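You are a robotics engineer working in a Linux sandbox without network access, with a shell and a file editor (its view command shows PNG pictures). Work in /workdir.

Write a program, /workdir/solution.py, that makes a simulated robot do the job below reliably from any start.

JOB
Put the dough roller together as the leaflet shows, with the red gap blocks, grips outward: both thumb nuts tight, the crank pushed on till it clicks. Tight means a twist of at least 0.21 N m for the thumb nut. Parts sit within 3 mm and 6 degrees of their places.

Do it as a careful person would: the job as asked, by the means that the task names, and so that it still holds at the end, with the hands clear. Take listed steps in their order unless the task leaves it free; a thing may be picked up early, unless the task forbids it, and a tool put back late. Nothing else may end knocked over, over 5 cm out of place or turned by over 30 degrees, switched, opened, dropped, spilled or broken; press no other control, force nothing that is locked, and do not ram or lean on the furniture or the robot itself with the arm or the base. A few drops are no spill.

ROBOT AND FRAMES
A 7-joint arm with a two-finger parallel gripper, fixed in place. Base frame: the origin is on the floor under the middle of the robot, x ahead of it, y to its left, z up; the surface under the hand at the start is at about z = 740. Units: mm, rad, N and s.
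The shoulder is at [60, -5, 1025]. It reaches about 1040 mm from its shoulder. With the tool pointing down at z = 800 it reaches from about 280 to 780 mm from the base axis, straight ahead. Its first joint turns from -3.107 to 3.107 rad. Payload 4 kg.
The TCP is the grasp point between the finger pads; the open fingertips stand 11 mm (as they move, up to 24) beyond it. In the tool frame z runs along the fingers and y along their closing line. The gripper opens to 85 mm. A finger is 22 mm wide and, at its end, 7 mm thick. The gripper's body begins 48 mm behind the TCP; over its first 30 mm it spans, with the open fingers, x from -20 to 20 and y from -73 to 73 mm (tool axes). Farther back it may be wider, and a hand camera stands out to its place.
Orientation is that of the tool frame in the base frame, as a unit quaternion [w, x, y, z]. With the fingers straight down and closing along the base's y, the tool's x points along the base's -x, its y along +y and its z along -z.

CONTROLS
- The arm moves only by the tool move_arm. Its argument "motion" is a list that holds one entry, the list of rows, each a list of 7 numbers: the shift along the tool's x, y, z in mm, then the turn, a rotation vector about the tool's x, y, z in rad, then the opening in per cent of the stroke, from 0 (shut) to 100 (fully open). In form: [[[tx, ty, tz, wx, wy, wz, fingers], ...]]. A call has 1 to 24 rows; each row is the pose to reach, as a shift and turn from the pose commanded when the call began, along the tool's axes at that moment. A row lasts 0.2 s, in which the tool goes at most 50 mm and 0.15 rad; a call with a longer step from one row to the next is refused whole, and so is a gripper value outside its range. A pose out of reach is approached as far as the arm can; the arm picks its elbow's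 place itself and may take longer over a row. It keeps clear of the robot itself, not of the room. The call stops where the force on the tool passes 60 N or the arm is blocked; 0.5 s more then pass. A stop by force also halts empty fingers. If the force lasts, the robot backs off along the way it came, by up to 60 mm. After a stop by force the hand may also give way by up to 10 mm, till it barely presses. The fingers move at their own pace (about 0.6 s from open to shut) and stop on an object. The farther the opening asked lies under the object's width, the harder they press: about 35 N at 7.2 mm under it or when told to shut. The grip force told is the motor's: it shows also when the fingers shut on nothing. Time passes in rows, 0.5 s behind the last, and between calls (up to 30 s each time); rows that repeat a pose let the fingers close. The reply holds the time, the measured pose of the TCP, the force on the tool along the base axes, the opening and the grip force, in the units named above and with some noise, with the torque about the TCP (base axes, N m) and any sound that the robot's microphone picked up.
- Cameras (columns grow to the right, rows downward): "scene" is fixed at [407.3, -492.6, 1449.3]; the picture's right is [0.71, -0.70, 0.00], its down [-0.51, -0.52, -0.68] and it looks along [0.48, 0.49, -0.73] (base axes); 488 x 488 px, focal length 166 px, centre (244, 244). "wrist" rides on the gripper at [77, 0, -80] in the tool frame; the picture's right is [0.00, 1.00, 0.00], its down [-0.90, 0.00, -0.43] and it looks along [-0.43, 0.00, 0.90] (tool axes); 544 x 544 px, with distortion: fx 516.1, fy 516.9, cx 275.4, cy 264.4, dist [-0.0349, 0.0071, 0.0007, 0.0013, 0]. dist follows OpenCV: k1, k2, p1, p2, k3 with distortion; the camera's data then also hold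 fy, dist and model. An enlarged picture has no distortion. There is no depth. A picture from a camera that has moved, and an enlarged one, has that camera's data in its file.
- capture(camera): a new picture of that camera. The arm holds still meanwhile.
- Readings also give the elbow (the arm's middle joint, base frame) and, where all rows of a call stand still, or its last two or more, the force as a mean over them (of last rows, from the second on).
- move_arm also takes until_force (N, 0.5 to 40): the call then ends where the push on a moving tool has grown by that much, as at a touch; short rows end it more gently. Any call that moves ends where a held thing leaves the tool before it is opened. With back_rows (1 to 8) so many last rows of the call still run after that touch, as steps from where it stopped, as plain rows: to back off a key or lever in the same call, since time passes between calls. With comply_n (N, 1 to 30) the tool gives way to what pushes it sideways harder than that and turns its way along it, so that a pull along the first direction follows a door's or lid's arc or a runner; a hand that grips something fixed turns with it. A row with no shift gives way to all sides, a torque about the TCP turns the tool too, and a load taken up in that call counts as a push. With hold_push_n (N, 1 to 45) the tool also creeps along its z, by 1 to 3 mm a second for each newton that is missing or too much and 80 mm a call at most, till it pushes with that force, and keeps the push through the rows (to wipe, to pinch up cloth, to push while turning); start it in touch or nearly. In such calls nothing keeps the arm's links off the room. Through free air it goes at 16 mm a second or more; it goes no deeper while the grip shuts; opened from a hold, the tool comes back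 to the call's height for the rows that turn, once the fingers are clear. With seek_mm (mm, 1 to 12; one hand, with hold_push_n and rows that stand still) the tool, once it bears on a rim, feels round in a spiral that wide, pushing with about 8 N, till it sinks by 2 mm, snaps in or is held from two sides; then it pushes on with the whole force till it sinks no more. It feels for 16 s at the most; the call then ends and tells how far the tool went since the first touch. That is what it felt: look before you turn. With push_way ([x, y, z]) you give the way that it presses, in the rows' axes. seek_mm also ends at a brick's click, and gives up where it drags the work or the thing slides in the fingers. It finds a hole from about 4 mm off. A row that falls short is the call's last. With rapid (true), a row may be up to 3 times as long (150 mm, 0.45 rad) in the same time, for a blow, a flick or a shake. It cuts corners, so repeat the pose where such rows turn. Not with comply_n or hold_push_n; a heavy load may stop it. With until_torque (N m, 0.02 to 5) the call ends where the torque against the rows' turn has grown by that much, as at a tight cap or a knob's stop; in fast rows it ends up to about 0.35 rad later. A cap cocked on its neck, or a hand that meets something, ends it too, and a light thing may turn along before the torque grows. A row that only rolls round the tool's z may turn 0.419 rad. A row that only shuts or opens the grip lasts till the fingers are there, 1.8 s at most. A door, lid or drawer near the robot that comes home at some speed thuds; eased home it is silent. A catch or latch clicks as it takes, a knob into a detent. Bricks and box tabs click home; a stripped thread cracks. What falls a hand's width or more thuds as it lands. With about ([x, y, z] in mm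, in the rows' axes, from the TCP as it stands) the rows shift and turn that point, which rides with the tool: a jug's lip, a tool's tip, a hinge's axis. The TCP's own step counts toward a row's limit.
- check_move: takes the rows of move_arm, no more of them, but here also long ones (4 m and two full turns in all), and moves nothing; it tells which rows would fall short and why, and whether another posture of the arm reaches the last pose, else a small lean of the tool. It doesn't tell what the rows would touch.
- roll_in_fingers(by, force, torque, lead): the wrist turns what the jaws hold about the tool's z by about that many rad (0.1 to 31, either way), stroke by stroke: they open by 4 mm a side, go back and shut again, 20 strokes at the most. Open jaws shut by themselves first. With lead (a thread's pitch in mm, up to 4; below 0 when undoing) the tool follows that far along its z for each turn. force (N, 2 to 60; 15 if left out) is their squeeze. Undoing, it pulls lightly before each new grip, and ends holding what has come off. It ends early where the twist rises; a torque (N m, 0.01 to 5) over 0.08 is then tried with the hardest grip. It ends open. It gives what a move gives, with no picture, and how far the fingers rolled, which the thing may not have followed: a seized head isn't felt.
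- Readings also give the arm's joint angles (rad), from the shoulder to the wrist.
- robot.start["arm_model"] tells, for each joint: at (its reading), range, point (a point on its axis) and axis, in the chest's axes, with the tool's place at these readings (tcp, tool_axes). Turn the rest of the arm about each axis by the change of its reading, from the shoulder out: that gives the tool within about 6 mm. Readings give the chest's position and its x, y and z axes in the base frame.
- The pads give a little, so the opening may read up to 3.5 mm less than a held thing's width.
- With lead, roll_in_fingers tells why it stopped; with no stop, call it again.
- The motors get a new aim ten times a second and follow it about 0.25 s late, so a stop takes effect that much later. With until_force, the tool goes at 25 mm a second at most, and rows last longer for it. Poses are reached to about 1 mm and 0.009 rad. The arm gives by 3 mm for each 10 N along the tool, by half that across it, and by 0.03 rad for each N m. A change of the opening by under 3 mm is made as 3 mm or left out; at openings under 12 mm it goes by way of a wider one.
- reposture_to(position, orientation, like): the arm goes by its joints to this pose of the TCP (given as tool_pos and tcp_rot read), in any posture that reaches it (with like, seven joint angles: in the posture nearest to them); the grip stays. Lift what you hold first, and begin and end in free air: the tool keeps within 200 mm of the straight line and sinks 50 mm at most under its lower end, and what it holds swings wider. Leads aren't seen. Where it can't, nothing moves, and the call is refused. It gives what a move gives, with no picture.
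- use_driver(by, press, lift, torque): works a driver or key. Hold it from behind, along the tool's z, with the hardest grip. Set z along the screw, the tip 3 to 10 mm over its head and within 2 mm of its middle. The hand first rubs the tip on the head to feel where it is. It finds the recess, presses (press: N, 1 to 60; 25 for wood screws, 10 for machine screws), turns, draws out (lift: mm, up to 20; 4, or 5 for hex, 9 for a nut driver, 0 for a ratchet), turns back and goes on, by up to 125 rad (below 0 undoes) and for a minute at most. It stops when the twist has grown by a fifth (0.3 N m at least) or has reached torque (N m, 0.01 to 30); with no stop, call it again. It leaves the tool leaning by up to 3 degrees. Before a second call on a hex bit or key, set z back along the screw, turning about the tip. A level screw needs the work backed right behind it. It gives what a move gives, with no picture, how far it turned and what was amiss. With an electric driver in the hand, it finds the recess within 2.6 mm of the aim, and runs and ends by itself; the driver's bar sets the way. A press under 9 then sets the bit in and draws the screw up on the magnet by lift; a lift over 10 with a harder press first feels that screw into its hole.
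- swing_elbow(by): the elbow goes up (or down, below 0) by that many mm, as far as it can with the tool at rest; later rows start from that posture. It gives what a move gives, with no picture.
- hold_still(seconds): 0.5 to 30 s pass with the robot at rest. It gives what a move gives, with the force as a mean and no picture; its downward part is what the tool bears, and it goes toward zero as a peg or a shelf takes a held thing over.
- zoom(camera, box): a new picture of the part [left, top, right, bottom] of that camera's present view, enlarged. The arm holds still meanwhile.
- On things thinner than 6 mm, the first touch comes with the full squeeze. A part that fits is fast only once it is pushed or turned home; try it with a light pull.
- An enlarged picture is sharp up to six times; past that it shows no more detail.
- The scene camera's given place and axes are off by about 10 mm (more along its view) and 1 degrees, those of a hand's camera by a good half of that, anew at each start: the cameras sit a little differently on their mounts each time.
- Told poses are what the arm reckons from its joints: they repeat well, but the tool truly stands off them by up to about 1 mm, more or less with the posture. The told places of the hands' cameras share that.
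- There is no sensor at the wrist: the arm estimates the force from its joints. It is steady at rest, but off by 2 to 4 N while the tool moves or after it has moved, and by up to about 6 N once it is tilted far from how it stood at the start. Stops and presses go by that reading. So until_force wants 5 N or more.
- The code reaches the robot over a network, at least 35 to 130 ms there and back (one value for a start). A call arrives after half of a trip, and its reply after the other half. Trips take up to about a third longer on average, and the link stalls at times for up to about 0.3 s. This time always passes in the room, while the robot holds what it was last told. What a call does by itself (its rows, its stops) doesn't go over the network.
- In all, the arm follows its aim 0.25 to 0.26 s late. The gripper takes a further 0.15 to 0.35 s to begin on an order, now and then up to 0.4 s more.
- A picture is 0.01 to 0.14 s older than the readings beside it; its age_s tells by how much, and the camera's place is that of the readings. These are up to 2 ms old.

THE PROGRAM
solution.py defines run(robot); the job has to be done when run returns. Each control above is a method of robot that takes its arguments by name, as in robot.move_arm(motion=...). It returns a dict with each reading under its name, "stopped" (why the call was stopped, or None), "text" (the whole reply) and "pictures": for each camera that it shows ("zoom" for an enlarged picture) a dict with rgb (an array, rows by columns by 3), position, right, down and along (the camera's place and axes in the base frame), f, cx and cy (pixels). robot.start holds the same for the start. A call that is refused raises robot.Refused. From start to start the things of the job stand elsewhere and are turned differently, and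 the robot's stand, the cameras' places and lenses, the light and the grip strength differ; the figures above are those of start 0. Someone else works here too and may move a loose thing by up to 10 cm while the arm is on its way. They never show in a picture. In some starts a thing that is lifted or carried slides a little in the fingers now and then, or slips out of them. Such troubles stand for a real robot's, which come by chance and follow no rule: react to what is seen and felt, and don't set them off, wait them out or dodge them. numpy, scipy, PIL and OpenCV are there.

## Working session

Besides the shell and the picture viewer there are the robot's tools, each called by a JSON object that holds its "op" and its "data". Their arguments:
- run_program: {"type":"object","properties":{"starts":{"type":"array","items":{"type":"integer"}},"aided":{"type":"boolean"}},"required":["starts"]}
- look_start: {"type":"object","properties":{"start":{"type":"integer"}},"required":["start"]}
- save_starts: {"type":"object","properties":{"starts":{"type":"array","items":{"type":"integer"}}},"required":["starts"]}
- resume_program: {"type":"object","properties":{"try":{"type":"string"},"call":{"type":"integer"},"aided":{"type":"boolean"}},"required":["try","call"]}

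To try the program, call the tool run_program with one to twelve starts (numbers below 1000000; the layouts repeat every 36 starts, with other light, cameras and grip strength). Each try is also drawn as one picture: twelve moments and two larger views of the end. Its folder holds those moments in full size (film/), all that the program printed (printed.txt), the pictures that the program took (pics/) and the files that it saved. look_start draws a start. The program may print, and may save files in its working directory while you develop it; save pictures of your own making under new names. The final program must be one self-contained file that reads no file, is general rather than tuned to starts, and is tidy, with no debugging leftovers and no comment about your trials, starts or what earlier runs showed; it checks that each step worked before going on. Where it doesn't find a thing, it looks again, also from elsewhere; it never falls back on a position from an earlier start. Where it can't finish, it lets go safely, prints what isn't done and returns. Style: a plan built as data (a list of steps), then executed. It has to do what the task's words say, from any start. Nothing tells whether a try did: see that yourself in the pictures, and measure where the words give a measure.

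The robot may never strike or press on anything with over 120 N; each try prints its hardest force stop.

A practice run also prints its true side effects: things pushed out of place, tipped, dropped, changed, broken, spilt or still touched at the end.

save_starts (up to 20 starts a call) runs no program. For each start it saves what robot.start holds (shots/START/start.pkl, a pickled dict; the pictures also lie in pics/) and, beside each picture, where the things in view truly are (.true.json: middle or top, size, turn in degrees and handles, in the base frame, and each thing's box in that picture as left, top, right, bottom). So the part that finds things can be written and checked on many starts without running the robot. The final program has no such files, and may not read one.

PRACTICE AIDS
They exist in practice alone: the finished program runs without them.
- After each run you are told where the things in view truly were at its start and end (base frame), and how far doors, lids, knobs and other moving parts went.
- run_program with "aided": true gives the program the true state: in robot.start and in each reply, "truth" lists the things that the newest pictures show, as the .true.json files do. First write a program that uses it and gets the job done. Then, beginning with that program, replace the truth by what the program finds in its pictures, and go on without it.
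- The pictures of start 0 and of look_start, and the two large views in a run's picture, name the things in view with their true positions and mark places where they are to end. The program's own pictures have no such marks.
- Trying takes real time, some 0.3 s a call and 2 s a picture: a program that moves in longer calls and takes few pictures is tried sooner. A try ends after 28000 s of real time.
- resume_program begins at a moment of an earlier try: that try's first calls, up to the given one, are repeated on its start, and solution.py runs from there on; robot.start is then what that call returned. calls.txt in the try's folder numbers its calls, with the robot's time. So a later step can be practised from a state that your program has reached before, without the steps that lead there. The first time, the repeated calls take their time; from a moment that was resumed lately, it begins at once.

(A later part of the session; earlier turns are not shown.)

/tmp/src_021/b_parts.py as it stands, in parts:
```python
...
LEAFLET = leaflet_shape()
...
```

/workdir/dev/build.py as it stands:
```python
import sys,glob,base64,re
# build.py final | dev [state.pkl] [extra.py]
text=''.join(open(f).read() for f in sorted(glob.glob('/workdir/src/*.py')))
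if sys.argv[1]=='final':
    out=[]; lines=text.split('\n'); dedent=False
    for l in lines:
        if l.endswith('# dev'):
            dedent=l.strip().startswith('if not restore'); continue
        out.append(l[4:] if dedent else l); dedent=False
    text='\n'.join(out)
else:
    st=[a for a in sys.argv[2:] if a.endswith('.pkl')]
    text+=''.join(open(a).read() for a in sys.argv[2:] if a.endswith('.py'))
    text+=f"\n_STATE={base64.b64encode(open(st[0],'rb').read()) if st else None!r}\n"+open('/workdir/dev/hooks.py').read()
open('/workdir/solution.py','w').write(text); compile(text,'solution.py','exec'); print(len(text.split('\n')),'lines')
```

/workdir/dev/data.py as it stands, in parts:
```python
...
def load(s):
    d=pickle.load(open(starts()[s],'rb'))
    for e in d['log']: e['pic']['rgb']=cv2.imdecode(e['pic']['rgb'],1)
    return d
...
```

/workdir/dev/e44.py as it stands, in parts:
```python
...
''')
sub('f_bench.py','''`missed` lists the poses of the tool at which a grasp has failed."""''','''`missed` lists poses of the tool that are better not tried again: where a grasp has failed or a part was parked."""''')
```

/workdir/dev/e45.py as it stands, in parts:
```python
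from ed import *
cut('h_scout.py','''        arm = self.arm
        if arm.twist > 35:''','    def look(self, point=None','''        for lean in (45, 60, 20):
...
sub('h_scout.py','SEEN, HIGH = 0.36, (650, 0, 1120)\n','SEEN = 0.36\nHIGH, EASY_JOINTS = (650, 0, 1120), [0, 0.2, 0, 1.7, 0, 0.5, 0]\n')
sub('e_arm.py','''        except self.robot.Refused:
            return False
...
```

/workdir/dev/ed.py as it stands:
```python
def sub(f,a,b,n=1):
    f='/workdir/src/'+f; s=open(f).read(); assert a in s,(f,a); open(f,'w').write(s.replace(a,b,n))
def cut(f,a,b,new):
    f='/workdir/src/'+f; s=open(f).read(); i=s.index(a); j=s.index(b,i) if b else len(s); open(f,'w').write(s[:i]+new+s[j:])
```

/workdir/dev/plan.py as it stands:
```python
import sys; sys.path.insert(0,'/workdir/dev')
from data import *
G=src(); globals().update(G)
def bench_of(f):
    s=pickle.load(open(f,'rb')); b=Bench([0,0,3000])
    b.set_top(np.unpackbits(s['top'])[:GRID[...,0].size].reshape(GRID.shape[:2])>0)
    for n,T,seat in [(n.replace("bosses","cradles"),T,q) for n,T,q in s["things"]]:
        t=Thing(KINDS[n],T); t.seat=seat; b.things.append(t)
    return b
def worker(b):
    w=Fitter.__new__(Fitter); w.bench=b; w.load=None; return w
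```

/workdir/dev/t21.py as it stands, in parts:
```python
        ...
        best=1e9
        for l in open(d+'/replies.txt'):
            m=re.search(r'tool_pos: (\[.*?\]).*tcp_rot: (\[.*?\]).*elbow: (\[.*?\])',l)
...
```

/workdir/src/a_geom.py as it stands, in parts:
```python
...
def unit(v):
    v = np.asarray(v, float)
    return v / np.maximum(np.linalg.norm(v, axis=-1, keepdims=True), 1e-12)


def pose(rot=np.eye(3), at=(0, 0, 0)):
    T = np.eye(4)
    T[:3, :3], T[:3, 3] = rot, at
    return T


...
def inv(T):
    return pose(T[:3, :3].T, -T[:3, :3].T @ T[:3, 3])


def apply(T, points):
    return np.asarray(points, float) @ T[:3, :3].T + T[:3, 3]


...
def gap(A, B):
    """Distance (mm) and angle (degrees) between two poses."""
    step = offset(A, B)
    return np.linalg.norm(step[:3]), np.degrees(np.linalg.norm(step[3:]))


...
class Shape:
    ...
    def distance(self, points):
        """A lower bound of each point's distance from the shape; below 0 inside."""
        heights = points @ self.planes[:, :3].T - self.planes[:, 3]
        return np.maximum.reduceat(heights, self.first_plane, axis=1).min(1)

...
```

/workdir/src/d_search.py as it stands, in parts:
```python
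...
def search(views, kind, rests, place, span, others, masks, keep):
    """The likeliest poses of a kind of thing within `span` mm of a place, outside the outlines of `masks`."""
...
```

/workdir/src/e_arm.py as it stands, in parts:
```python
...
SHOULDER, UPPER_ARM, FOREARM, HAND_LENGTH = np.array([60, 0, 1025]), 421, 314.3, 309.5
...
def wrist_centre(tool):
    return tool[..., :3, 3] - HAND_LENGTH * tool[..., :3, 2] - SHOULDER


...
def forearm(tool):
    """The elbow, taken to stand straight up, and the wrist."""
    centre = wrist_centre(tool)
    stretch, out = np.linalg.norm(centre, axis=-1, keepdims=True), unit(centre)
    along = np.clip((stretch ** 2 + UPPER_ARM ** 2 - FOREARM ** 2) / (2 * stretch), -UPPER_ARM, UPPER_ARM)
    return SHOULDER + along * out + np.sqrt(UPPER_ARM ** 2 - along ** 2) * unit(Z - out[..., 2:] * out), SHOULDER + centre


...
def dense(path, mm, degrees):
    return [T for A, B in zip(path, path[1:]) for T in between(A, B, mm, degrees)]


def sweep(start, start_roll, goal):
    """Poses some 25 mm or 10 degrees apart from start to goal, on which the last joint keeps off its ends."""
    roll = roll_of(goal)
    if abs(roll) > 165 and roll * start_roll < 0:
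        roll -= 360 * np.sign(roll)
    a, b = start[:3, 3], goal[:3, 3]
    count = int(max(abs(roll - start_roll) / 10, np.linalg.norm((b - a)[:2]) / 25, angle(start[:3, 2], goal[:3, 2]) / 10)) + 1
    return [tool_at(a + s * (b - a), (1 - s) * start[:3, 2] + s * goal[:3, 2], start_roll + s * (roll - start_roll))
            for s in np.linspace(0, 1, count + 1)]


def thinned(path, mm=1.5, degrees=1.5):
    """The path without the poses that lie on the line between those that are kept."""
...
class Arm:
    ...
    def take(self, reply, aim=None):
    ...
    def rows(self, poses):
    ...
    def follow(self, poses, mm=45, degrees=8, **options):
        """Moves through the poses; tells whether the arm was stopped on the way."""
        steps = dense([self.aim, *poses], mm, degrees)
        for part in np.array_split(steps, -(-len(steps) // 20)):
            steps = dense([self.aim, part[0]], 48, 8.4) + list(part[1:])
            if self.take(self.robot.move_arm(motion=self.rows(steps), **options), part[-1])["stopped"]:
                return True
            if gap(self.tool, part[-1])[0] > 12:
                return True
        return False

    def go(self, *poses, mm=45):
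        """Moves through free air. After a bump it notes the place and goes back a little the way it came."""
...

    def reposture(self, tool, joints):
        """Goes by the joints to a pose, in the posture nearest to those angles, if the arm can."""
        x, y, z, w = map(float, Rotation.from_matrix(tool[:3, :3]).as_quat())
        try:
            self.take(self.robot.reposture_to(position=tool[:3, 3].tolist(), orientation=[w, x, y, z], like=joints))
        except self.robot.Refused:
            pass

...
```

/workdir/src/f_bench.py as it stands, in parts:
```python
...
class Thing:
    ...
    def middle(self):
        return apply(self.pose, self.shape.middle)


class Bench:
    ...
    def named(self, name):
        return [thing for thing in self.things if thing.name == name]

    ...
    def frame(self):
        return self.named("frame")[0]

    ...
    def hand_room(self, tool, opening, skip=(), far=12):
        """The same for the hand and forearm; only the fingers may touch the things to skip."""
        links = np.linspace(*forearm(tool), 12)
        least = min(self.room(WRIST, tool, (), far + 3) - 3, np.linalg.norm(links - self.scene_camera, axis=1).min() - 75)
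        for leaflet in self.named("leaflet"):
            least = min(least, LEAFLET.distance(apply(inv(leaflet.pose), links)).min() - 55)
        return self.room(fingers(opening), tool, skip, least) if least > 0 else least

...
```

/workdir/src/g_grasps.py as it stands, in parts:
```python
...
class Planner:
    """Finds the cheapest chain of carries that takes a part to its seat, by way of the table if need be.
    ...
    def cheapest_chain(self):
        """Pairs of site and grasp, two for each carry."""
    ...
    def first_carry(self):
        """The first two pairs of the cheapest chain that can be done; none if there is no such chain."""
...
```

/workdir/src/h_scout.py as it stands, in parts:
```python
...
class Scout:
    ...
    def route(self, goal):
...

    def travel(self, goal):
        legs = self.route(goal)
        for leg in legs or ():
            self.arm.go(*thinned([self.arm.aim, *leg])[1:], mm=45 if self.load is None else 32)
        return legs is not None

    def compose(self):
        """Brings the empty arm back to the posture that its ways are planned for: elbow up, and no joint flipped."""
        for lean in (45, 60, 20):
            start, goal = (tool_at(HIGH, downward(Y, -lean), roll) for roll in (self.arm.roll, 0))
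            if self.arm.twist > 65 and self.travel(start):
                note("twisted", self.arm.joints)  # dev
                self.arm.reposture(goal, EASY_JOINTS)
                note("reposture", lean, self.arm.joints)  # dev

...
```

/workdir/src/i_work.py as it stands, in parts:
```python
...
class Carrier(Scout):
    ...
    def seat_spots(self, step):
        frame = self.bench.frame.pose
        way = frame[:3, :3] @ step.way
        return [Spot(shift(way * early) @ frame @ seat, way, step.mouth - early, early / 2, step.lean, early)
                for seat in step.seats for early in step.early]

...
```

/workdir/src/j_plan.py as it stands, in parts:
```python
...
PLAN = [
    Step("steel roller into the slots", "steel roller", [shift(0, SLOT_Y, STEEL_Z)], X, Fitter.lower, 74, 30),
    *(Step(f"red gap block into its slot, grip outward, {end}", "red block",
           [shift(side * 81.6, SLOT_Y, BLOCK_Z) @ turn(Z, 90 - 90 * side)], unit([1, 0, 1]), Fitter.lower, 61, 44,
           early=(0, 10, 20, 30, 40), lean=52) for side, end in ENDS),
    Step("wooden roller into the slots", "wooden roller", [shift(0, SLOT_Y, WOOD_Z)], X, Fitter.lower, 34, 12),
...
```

```bash
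cd /workdir; grep -n "def leaflet_shape" -A8 src/b_parts.py; cat > dev/t50.py <<'E'
from plan import *
import re
def replies(d):
    out=[]
    for l in open(d+'/replies.txt'):
        m=re.search(r'tool_pos: (\[[^\]]*\]).*tcp_rot: (\[[^\]]*\]).*joint angles: (\[[^\]]*\]).*elbow: (\[[^\]]*\])',l)
        if m:
            p,q,j,e=(np.array(eval(x)) for x in m.groups())
            out.append((int(l.split()[0]),pose(Rotation.from_quat([*q[1:],q[0]]).as_matrix(),p),j,e,'leant' in l))
    return out
def swivel(T,e):
    c=unit(wrist_centre(T)); up=forearm(T)[0]-SHOULDER; e=e-SHOULDER
    a,b=up-c*(up@c),e-c*(e@c); return np.degrees(np.arctan2(np.cross(a,b)@c,a@b))
if __name__=='__main__':
  for d in sorted(glob.glob('/workdir/runs/02[348]_*')):
    b=bench_of(sorted(glob.glob(d+'/state*'))[0]); L=inv(b.named('leaflet')[0].pose); rows=[]
    for n,T,j,e,leant in replies(d):
        w=SHOULDER+wrist_centre(T); eu=forearm(T)[0]
        dist=lambda a,c: LEAFLET.distance(apply(L,np.linspace(a,c,30))).min()
        rows.append((n,dist(SHOULDER,e),dist(e,w),dist(SHOULDER,eu),dist(eu,w),swivel(T,e),leant))
    R=np.array(rows); k=R[:,1].argmin(); m=R[:,2].argmin()
    print(d[-12:],'upper %.0f @%d (up %.0f sw %.0f) fore %.0f @%d (up %.0f) | up-min %.0f | max sw %.0f, per call %.0f'%(R[k,1],R[k,0],R[k,3],R[k,5],R[m,2],R[m,0],R[m,4],R[:,3].min(),np.abs(R[:,5]).max(),np.abs(np.diff(R[:,5])).max()), [(int(r[0]),round(r[1])) for r in R if r[6]])
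E
cd dev; python t50.py
```

```text
51:def leaflet_shape():
52-    """A sheet that leans back from its foot at y = 0, with the space of its stand behind it."""
53-    wedge = prism([(0, 0), (193, 0), (153, 263), (150, 265), (0, 5)], "x", -210, 210)
54-    up, out = np.array([0, 0.5, 0.866]), np.array([0, -0.866, 0.5])
55-    lines = [((-210, s), (210, s)) for s in (0, 95, 182.5, 269.5, 300)]
56-    lines += [((x, 0), (x, 300)) for x in (-210, 210)] + [((x, 95), (x, 269.5)) for x in (-101, 0, 101)]
57-    edges = [(x0 * X + s0 * up + 5 * Z, x1 * X + s1 * up + 5 * Z, out, -out) for (x0, s0), (x1, s1) in lines]
58-    return Shape(6, wedge._replace(edges=edges))
59-
023_start116 upper 69 @214 (up 79 sw 31) fore 95 @312 (up 94) | up-min 79 | max sw 51, per call 53 []
023_start130 upper 80 @47 (up 82 sw 16) fore 74 @250 (up 89) | up-min 82 | max sw 80, per call 63 []
/023_start89 upper 66 @229 (up 76 sw 31) fore 148 @347 (up 147) | up-min 76 | max sw 43, per call 57 []
/023_start90 upper 60 @78 (up 61 sw 5) fore 131 @251 (up 160) | up-min 61 | max sw 46, per call 39 []
/023_start91 upper 92 @99 (up 101 sw 38) fore 165 @47 (up 176) | up-min 101 | max sw 55, per call 38 []
/023_start92 upper 53 @272 (up 66 sw 48) fore 151 @415 (up 155) | up-min 66 | max sw 49, per call 60 []
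/023_start93 upper 522 @181 (up 521 sw 1) fore 240 @182 (up 240) | up-min 521 | max sw 64, per call 54 []
/023_start95 upper 50 @269 (up 52 sw 2) fore 103 @395 (up 103) | up-min 52 | max sw 38, per call 40 []
/023_start96 upper 562 @371 (up 554 sw -14) fore 286 @371 (up 286) | up-min 554 | max sw 49, per call 37 []
/023_start97 upper 74 @313 (up 76 sw 7) fore 121 @130 (up 118) | up-min 76 | max sw 44, per call 56 []
024_start100 upper 76 @47 (up 97 sw -31) fore 81 @291 (up 81) | up-min 82 | max sw 60, per call 70 []
024_start101 upper 51 @582 (up 50 sw -1) fore 156 @440 (up 191) | up-min 50 | max sw 78, per call 103 []
024_start102 upper 77 @252 (up 79 sw 5) fore 145 @300 (up 145) | up-min 79 | max sw 34, per call 38 []
024_start130 upper 76 @47 (up 78 sw 20) fore 78 @254 (up 88) | up-min 78 | max sw 76, per call 54 []
/024_start89 upper 68 @292 (up 76 sw 31) fore 100 @135 (up 101) | up-min 76 | max sw 48, per call 57 []
/024_start91 upper 78 @260 (up 78 sw 2) fore 135 @392 (up 135) | up-min 78 | max sw 51, per call 53 []
/024_start92 upper 60 @217 (up 65 sw 33) fore 137 @409 (up 137) | up-min 65 | max sw 62, per call 55 []
/024_start93 upper 518 @207 (up 520 sw -3) fore 239 @187 (up 239) | up-min 519 | max sw 65, per call 50 []
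/024_start98 upper 55 @655 (up 79 sw 61) fore 94 @523 (up 107) | up-min 66 | max sw 96, per call 65 [(654, 56), (655, 55), (656, 58)]
/024_start99 upper 68 @383 (up 70 sw 8) fore 156 @143 (up 213) | up-min 70 | max sw 59, per call 44 []
028_start103 upper 40 @107 (up 102 sw 58) fore 62 @330 (up 68) | up-min 68 | max sw 58, per call 50 [(103, 49), (105, 49), (106, 49), (107, 40), (108, 41), (109, 45), (111, 47), (112, 161)]
028_start105 upper 61 @266 (up 62 sw -1) fore 142 @365 (up 142) | up-min 62 | max sw 73, per call 56 []
028_start106 upper 57 @304 (up 59 sw 8) fore 80 @190 (up 84) | up-min 59 | max sw 53, per call 50 []
028_start107 upper 63 @328 (up 64 sw -10) fore 79 @337 (up 79) | up-min 64 | max sw 51, per call 49 []
028_start111 upper 66 @286 (up 69 sw 10) fore 99 @293 (up 99) | up-min 69 | max sw 49, per call 32 []
028_start114 upper 49 @145 (up 151 sw 66) fore 78 @547 (up 78) | up-min 65 | max sw 67, per call 63 [(142, 50), (144, 49), (145, 49), (146, 58), (147, 60), (149, 229)]
028_start115 upper 55 @377 (up 56 sw 6) fore 76 @629 (up 146) | up-min 56 | max sw 42, per call 53 []
028_start120 upper 55 @47 (up 65 sw -38) fore 102 @411 (up 102) | up-min 64 | max sw 61, per call 48 []
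028_start121 upper 506 @213 (up 517 sw -23) fore 215 @213 (up 215) | up-min 517 | max sw 51, per call 35 []
028_start123 upper 60 @47 (up 71 sw -37) fore 88 @264 (up 88) | up-min 71 | max sw 54, per call 49 []
028_start133 upper 82 @307 (up 83 sw 3) fore 126 @124 (up 117) | up-min 83 | max sw 47, per call 53 []
/028_start98 upper 72 @247 (up 73 sw 2) fore 110 @325 (up 110) | up-min 73 | max sw 42, per call 38 []
```

```bash
cd /workdir; awk '$1==654||$1==655' runs/024_start98/replies.txt | grep -o "the upper[^|]*"; cat > dev/t51.py <<'E'
from t50 import *
R=[]
for d in sorted(glob.glob('/workdir/runs/02[348]_*')):
    rs=replies(d)
    for (n0,A,j0,e0,_),(n1,B,j1,e1,_) in zip(rs,rs[1:]):
        if n1-n0>3 or B[2,3]>1090 or A[2,3]>1090: continue
        dist,ang=gap(A,B); rows=max(dist/45,ang/8)
        if rows>2: R.append((abs(swivel(B,e1)-swivel(A,e0)),dist,ang,rows))
R=np.array(R); print(len(R),np.percentile(R[:,0]/R[:,3],[50,90,99,100]))
print(np.linalg.lstsq(R[:,1:3],R[:,0],rcond=None)[0])
E
cd dev; python t51.py; cd ..; cat > /tmp/x_swing.py <<'E'
def run(robot):
    for k in range(2):
        r=robot.swing_elbow(by=300); print(r['text'].replace('\n',' | ')[:520])
    r=robot.swing_elbow(by=-40); print(r['text'].replace('\n',' | ')[:520])
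    r=robot.swing_elbow(by=300); print(r['text'].replace('\n',' | ')[:520])
E
python dev/build.py dev /tmp/x_swing.py
```

```text
the upper arm leant on something, up to 22 N 
the upper arm leant on something, up to 25 N 
2211 [ 1.15915277  1.79224227  4.24625616 14.0951679 ]
[0.0046902 0.1559973]
2155 lines
```

{"op": "resume_program", "data": {"try": "028_start114", "call": 141}}

```text
start 114: the program ran to its end; ended at 227 s after 4 calls; force stops 0; side effects: roller gap1 is still touched; picture: runs/029_start114/film.png
truly, at the start (base frame, mm): dough roller frame middle [612.0, -80.0, 813.0], turned -93.0 degrees; steel roller middle [713.0, -352.0, 768.0], turned 2.0 degrees; wooden roller middle [639.0, -364.0, 768.0], turned 2.0 degrees; feed table middle [560.0, -301.0, 789.0], turned -107.0 degrees; red gap block middle [661.0, 154.0, 764.0], turned -93.0 degrees; red gap block middle [549.0, 95.0, 750.0], turned 22.0 degrees; top bridge middle [523.0, 250.0, 765.0], turned 87.0 degrees; thumb nut middle [773.0, 175.0, 747.0], turned 87.0 degrees; thumb nut middle [695.0, 202.0, 757.0], turned 165.0 degrees; roller crank middle [605.0, 250.0, 761.0], turned 177.0 degrees; dough roller leaflet middle [355.0, -68.0, 873.0], turned 92.0 degrees
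truly, at the end (base frame, mm): dough roller frame middle [612.0, -80.0, 813.0], turned -93.0 degrees; steel roller middle [629.0, -91.0, 800.0], turned -3.0 degrees; wooden roller middle [639.0, -364.0, 768.0], turned 2.0 degrees; feed table middle [560.0, -301.0, 789.0], turned -107.0 degrees; red gap block middle [661.0, 154.0, 764.0], turned -93.0 degrees; red gap block middle [469.0, 233.0, 811.0], turned 44.0 degrees; top bridge middle [523.0, 250.0, 765.0], turned 87.0 degrees; thumb nut middle [773.0, 175.0, 747.0], turned 87.0 degrees; thumb nut middle [695.0, 202.0, 757.0], turned 165.0 degrees; roller crank middle [605.0, 250.0, 761.0], turned 177.0 degrees; crank board middle [621.0, 246.0, 745.0], turned 87.0 degrees; blue gap block middle [667.0, 275.0, 763.0], turned -93.0 degrees; dough roller leaflet middle [355.0, -68.0, 873.0], turned 92.0 degrees
time_s: 221.9 | tool_pos: [488.6, 231.6, 832.3] | tcp_rot: [-0.303, 0.788, 0.533, -0.049] | wrist_force: [-0.5, 1.1, 0.3] | moment: [0.21, 0.08, 0.17] | gripper_width: 17.3 | finger_force: 32.4 | joint angles: [0.019, 0.913, -0.291, 1.4, -0.326, 1.199, 1.124] | elbow: [392.1, -0.0, 1284.1] | out of reach, approached as far as the arm can: row 1 | chest position: [0.3, -0.0, 1024.8] | chest axes: [[1.0, 0.0, 0.0], [0.0, 1.0, 0.0], [0.0, 0.0, 1.0]]
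time_s: 223.1 | tool_pos: [488.6, 231.5, 832.3] | tcp_rot: [-0.303, 0.788, 0.533, -0.049] | wrist_force: [-0.6, 1.5, 1.6] | moment: [-0.08, -0.02, 0.24] | gripper_width: 17.3 | finger_force: 32.9 | joint angles: [0.11, 0.892, -0.119, 1.405, -0.454, 1.237, 1.223] | elbow: [385.9, 31.0, 1290.1] | out of reach, approached as far as the arm can: row 1 | chest position: [0.3, -0.0, 1024.8] | chest axes: [[1.0, 0.0, 0.0], [0.0, 1.0, 0.0], [0.0, 0.0, 1.0]]
time_s: 225.1 | tool_pos: [488.8, 231.3, 832.5] | tcp_rot: [-0.303, 0.788, 0.533, -0.05] | wrist_force: [-1.1, 0.3, 1.9] | moment: [0.2, -0.1, 0.23] | gripper_width: 17.3 | finger_force: 33.4 | joint angles: [-0.173, 1.009, -0.684, 1.388, 0.007, 1.162, 0.862] | elbow: [408.0, -68.1, 1252.1] | chest position: [0.3, -0.0, 1024.8] | chest axes: [[1.0, 0.0, 0.0], [0.0, 1.0, 0.0], [0.0, 0.0, 1.0]]
time_s: 226.9 | tool_pos: [488.7, 231.5, 832.7] | tcp_rot: [-0.303, 0.788, 0.533, -0.051] | wrist_force: [-1.3, -0.7, -1.3] | moment: [0.43, 0.14, 0.06] | gripper_width: 17.3 | finger_force: 32.4 | joint angles: [0.082, 0.897, -0.175, 1.4, -0.412, 1.229, 1.19] | elbow: [388.0, 21.0, 1288.2] | out of reach, approached as far as the arm can: row 1 | chest position: [0.3, -0.0, 1024.8] | chest axes: [[1.0, 0.0, 0.0], [0.0, 1.0, 0.0], [0.0, 0.0, 1.0]]
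```

```bash
cd /workdir; cat > dev/e46.py <<'E'
from ed import *
cut('h_scout.py','    def travel(self, goal):','    def compose(self):','''    def travel(self, goal):
        """Goes to the goal if there is a way, in short stages: on a long one the elbow would sink to the side."""
        arm, legs = self.arm, self.route(goal)
        for leg in legs or ():
            poses = dense(thinned([arm.aim, *leg]), 45 if self.load is None else 32, 8)
            for stage in batches(poses, 6):
                arm.go(*stage)
                arm.raise_elbow()
        return legs is not None

''')
sub('e_arm.py','''def sweep(start''','''def batches(poses, most):
    return np.array_split(poses, -(-len(poses) // most))


def sweep(start''')
sub('e_arm.py','''        steps = dense([self.aim, *poses], mm, degrees)
        for part in np.array_split(steps, -(-len(steps) // 20)):
''','''        for part in batches(dense([self.aim, *poses], mm, degrees), 20):
''')
sub('e_arm.py','''    def reposture(self''','''    def raise_elbow(self):
        if abs(self.joints[2]) > 18:
            self.take(self.robot.swing_elbow(by=300))

    def reposture(self''')
sub('f_bench.py','''        """The same for the hand and forearm; only the fingers may touch the things to skip."""
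        links = np.linspace(*forearm(tool), 12)
''','''        """The same for the hand and the arm's links; only the fingers may touch the things to skip."""
        elbow, wrist = forearm(tool)
        links = np.vstack([np.linspace(SHOULDER, elbow, 24), np.linspace(elbow, wrist, 12)])
''')
E
cp -r src /tmp/src_e45; cat dev/t38.py; cat dev/t40.py | head -30; sed -n 1,29p dev/data.py
```

```text
from plan import *
import json,time
G['note']=lambda *a:None
b0=bench_of(sorted(glob.glob('/workdir/runs/022_start80/state*.pkl'))[-1])
def bench_for(n):
    th={t['name']:t for f in glob.glob(f'/workdir/shots/{n}/pics/*.true.json') for t in json.load(open(f))['things']}
    b=bench_of(sorted(glob.glob('/workdir/runs/022_start80/state*.pkl'))[-1]); b.ends=(-1e4,1e4)
    b.things=[t for t in b.things if t.seat is not None or t.name in('frame','leaflet')]
    f=th['dough roller frame']; b.move_frame(shift(*f['centre'][:2],740)@turn(Z,f['yaw']))
    l=th.get('dough roller leaflet',{'centre':[355,f['centre'][1]-40]}); L=b.named('leaflet')[0]; L.pose=shift(l['centre'][0]-355,l['centre'][1]+60,0)@L.pose
    for nm in('roller board','crank board'):
        if nm in th: b.things.append(Thing(KINDS['board'],shift(*th[nm]['centre'][:2],740)@turn(Z,th[nm]['yaw']-90)))
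    return b,f
from t38 import *
for n in map(int,sys.argv[1:]):
  for off0 in (87,-87):
    b,f=bench_for(n); crank=b.named('crank')[0]; off=off0; out=[]; t=time.time()
    while abs(off)>3.5:
        crank.pose=b.frame.pose@shift(107.7,SLOT_Y,STEEL_Z)@turn(X,off-90)
        for most in (100,45,20):
            s=np.clip(-off,-most,most); ps=list(itertools.islice(pushes(b,crank,s),4))
            if ps: break
        if not ps: out.append(f'STUCK at {off}'); break
        out.append(f'{s}(n{len(ps)} l{round(lean_of(ps[0][0]))} r{round(roll_of(ps[0][0]))})'); off+=s
    print(n,off0,out,round(time.time()-t),flush=True)
import pickle,glob,sys,os
os.environ['OMP_NUM_THREADS']='1'
import numpy as np, cv2
def starts():
    out={}
    for f in sorted(glob.glob('/workdir/runs/01[1-3]_start*/data.pkl')): out[int(f.split('start')[1].split('/')[0])]=f
    return out
def load(s):
    d=pickle.load(open(starts()[s],'rb'))
    for e in d['log']: e['pic']['rgb']=cv2.imdecode(e['pic']['rgb'],1)
    return d
def save(name,ims,cols,size=None):
    ims=[cv2.resize(i,(size,size),interpolation=cv2.INTER_AREA) if size else i for i in ims]
    ims=[np.dstack([i]*3) if i.ndim==2 else i for i in ims]
    while len(ims)%cols: ims.append(np.zeros_like(ims[0]))
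    cv2.imwrite(name,np.vstack([np.hstack(ims[i:i+cols]) for i in range(0,len(ims),cols)])[:,:,::-1])
def src(*names):
    g={}
    for n in names or sorted(os.path.basename(f) for f in glob.glob('/workdir/src/*.py')):
        f=glob.glob(f'/workdir/src/{n}*')[0]; exec(compile(open(f).read(),f,'exec'),g)
    return g
def draw(G,view,things,scale=1,others=(),own=False,im=None):
    im=cv2.resize(np.ascontiguousarray(view.rgb),None,fx=scale,fy=scale,interpolation=cv2.INTER_CUBIC) if im is None else im
    for shape,T in things:
        m=G['Match'](view,shape,T,others,1,own)
        for p,b in zip(m.pixels,m.bounding):
            p=(p+0.5)*scale-0.5
            cv2.circle(im,tuple(np.round(p*8).astype(int)),8,(255,0,255) if b else (0,255,255),-1,cv2.LINE_AA,3)
    return im
```

```bash
cd /workdir/dev; python e46.py; cat > t52.py <<'E'
from plan import *
import time
G['note']=lambda *a:None
if sys.argv[1]=='old':
    g={}
    for f in sorted(glob.glob('/tmp/src_e45/*.py')): exec(open(f).read(),g)
    import plan; vars(plan).update(g); globals().update(g)
latest={}
for d in sorted(glob.glob('/workdir/runs/0[12][0-9]_*')):
    if len(glob.glob(d+'/state*.pkl'))>=9 and int(d.split('/')[-1][:3])>=19: latest[int(d.split('start')[1])%36]=d
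print(sorted(latest),flush=True)
for n,d in sorted(latest.items()):
    out=[]
    for f in sorted(glob.glob(d+'/state*.pkl')):
        s=pickle.load(open(f,'rb')); k=len(PLAN)-s['left']
        if not 0<=k<9: continue
        b=bench_of(f); step=PLAN[k]; loose=[t for t in b.named(step.part) if t.seat is None]
        if not loose or b.named('leaflet')[0].middle[0]>600: continue
        t=min(loose,key=lambda t:np.linalg.norm(t.middle-b.frame.middle))
        p=Planner(b,t,worker(b).seat_spots(step)); c=p.first_carry(); ch=p.cheapest_chain()
        out.append('%d:%s'%(k,'%d/%.0f'%(len(ch)//2,sum(p.costs[x] for x in ch)) if c else 'NONE'))
    print(n,*out,flush=True)
E
(python t52.py old > /tmp/old.txt 2>&1 &) ; timeout 560 python t52.py new > /tmp/new.txt 2>&1; sleep 10; head -1 /tmp/new.txt; wc -l /tmp/old.txt /tmp/new.txt; diff /tmp/old.txt /tmp/new.txt | grep "^[<>]" | sort -k2,2n -s; grep -c NONE /tmp/old.txt /tmp/new.txt
```

```text
[0, 1, 2, 3, 4, 5, 6, 7, 8, 9, 12, 13, 14, 15, 16, 17, 18, 19, 20, 21, 22, 23, 24, 25, 26, 27, 28, 29, 30, 31, 32, 33, 34, 35]
  35 /tmp/old.txt
  35 /tmp/new.txt
  70 total
< 1 1:1/26 2:1/30 3:1/6 4:1/5 5:1/7 6:1/9 7:1/20 8:1/6
> 1 1:1/26 2:1/30 3:1/6 4:1/5 5:1/7 6:1/9 7:2/19 8:1/6
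< 2 0:1/14 1:1/9 2:1/13 3:1/19 4:1/8 5:1/7 6:1/13 7:1/5 8:1/8
> 2 0:1/15 1:1/9 2:1/13 3:1/19 4:1/8 5:1/7 6:1/13 7:1/5 8:1/8
< 7 0:1/22 1:2/49 2:2/109 3:1/6 4:1/6 5:1/12 6:1/44 7:1/17 8:1/9
> 7 0:1/22 1:2/49 2:2/109 3:1/6 4:1/6 5:1/12 6:2/22 7:1/17 8:1/9
< 14 0:1/8 1:1/20 2:2/70 3:1/6 4:1/6 5:1/26 6:1/8 7:1/8 8:1/8
> 14 0:1/8 1:1/20 2:2/70 3:1/6 4:1/6 5:1/40 6:1/8 7:1/8 8:1/8
< 23 0:1/31 1:1/7 2:1/12 3:1/23 4:1/6 5:1/16 6:1/10 7:1/6 8:1/10
> 23 0:1/31 1:1/7 2:1/12 3:1/23 4:1/6 5:1/16 6:1/12 7:1/6 8:1/10
< 25 0:1/19 1:1/8 2:3/55 3:1/28 4:1/6 5:1/13 6:1/48 7:1/6 8:1/11
> 25 0:1/19 1:1/8 2:3/55 3:1/28 4:1/6 5:1/13 6:2/24 7:1/6 8:1/11
< 29 0:1/8 1:1/7 2:1/8 3:1/6 4:1/7 5:1/8 6:1/8 7:1/6 8:1/9
> 29 0:1/8 1:1/7 2:1/8 3:1/6 4:1/7 5:1/8 6:1/9 7:1/6 8:1/9
/tmp/old.txt:2
/tmp/new.txt:2
```

```bash
cd /workdir; grep NONE /tmp/new.txt; grep ":3/\|:4/" /tmp/new.txt; ls -d runs/0[12]*start{80,8,44,116} 2>/dev/null; python dev/build.py dev
```

```text
4 1:1/9 2:1/9 3:1/6 4:1/5 5:1/12 6:1/13 7:1/6 8:NONE
28 0:NONE 1:1/7 2:1/8 3:1/6 4:1/6 5:1/10 6:NONE 7:1/12 8:1/7
25 0:1/19 1:1/8 2:3/55 3:1/28 4:1/6 5:1/13 6:2/24 7:1/6 8:1/11
runs/012_start8
runs/021_start80
runs/022_start80
runs/023_start116
2162 lines
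```

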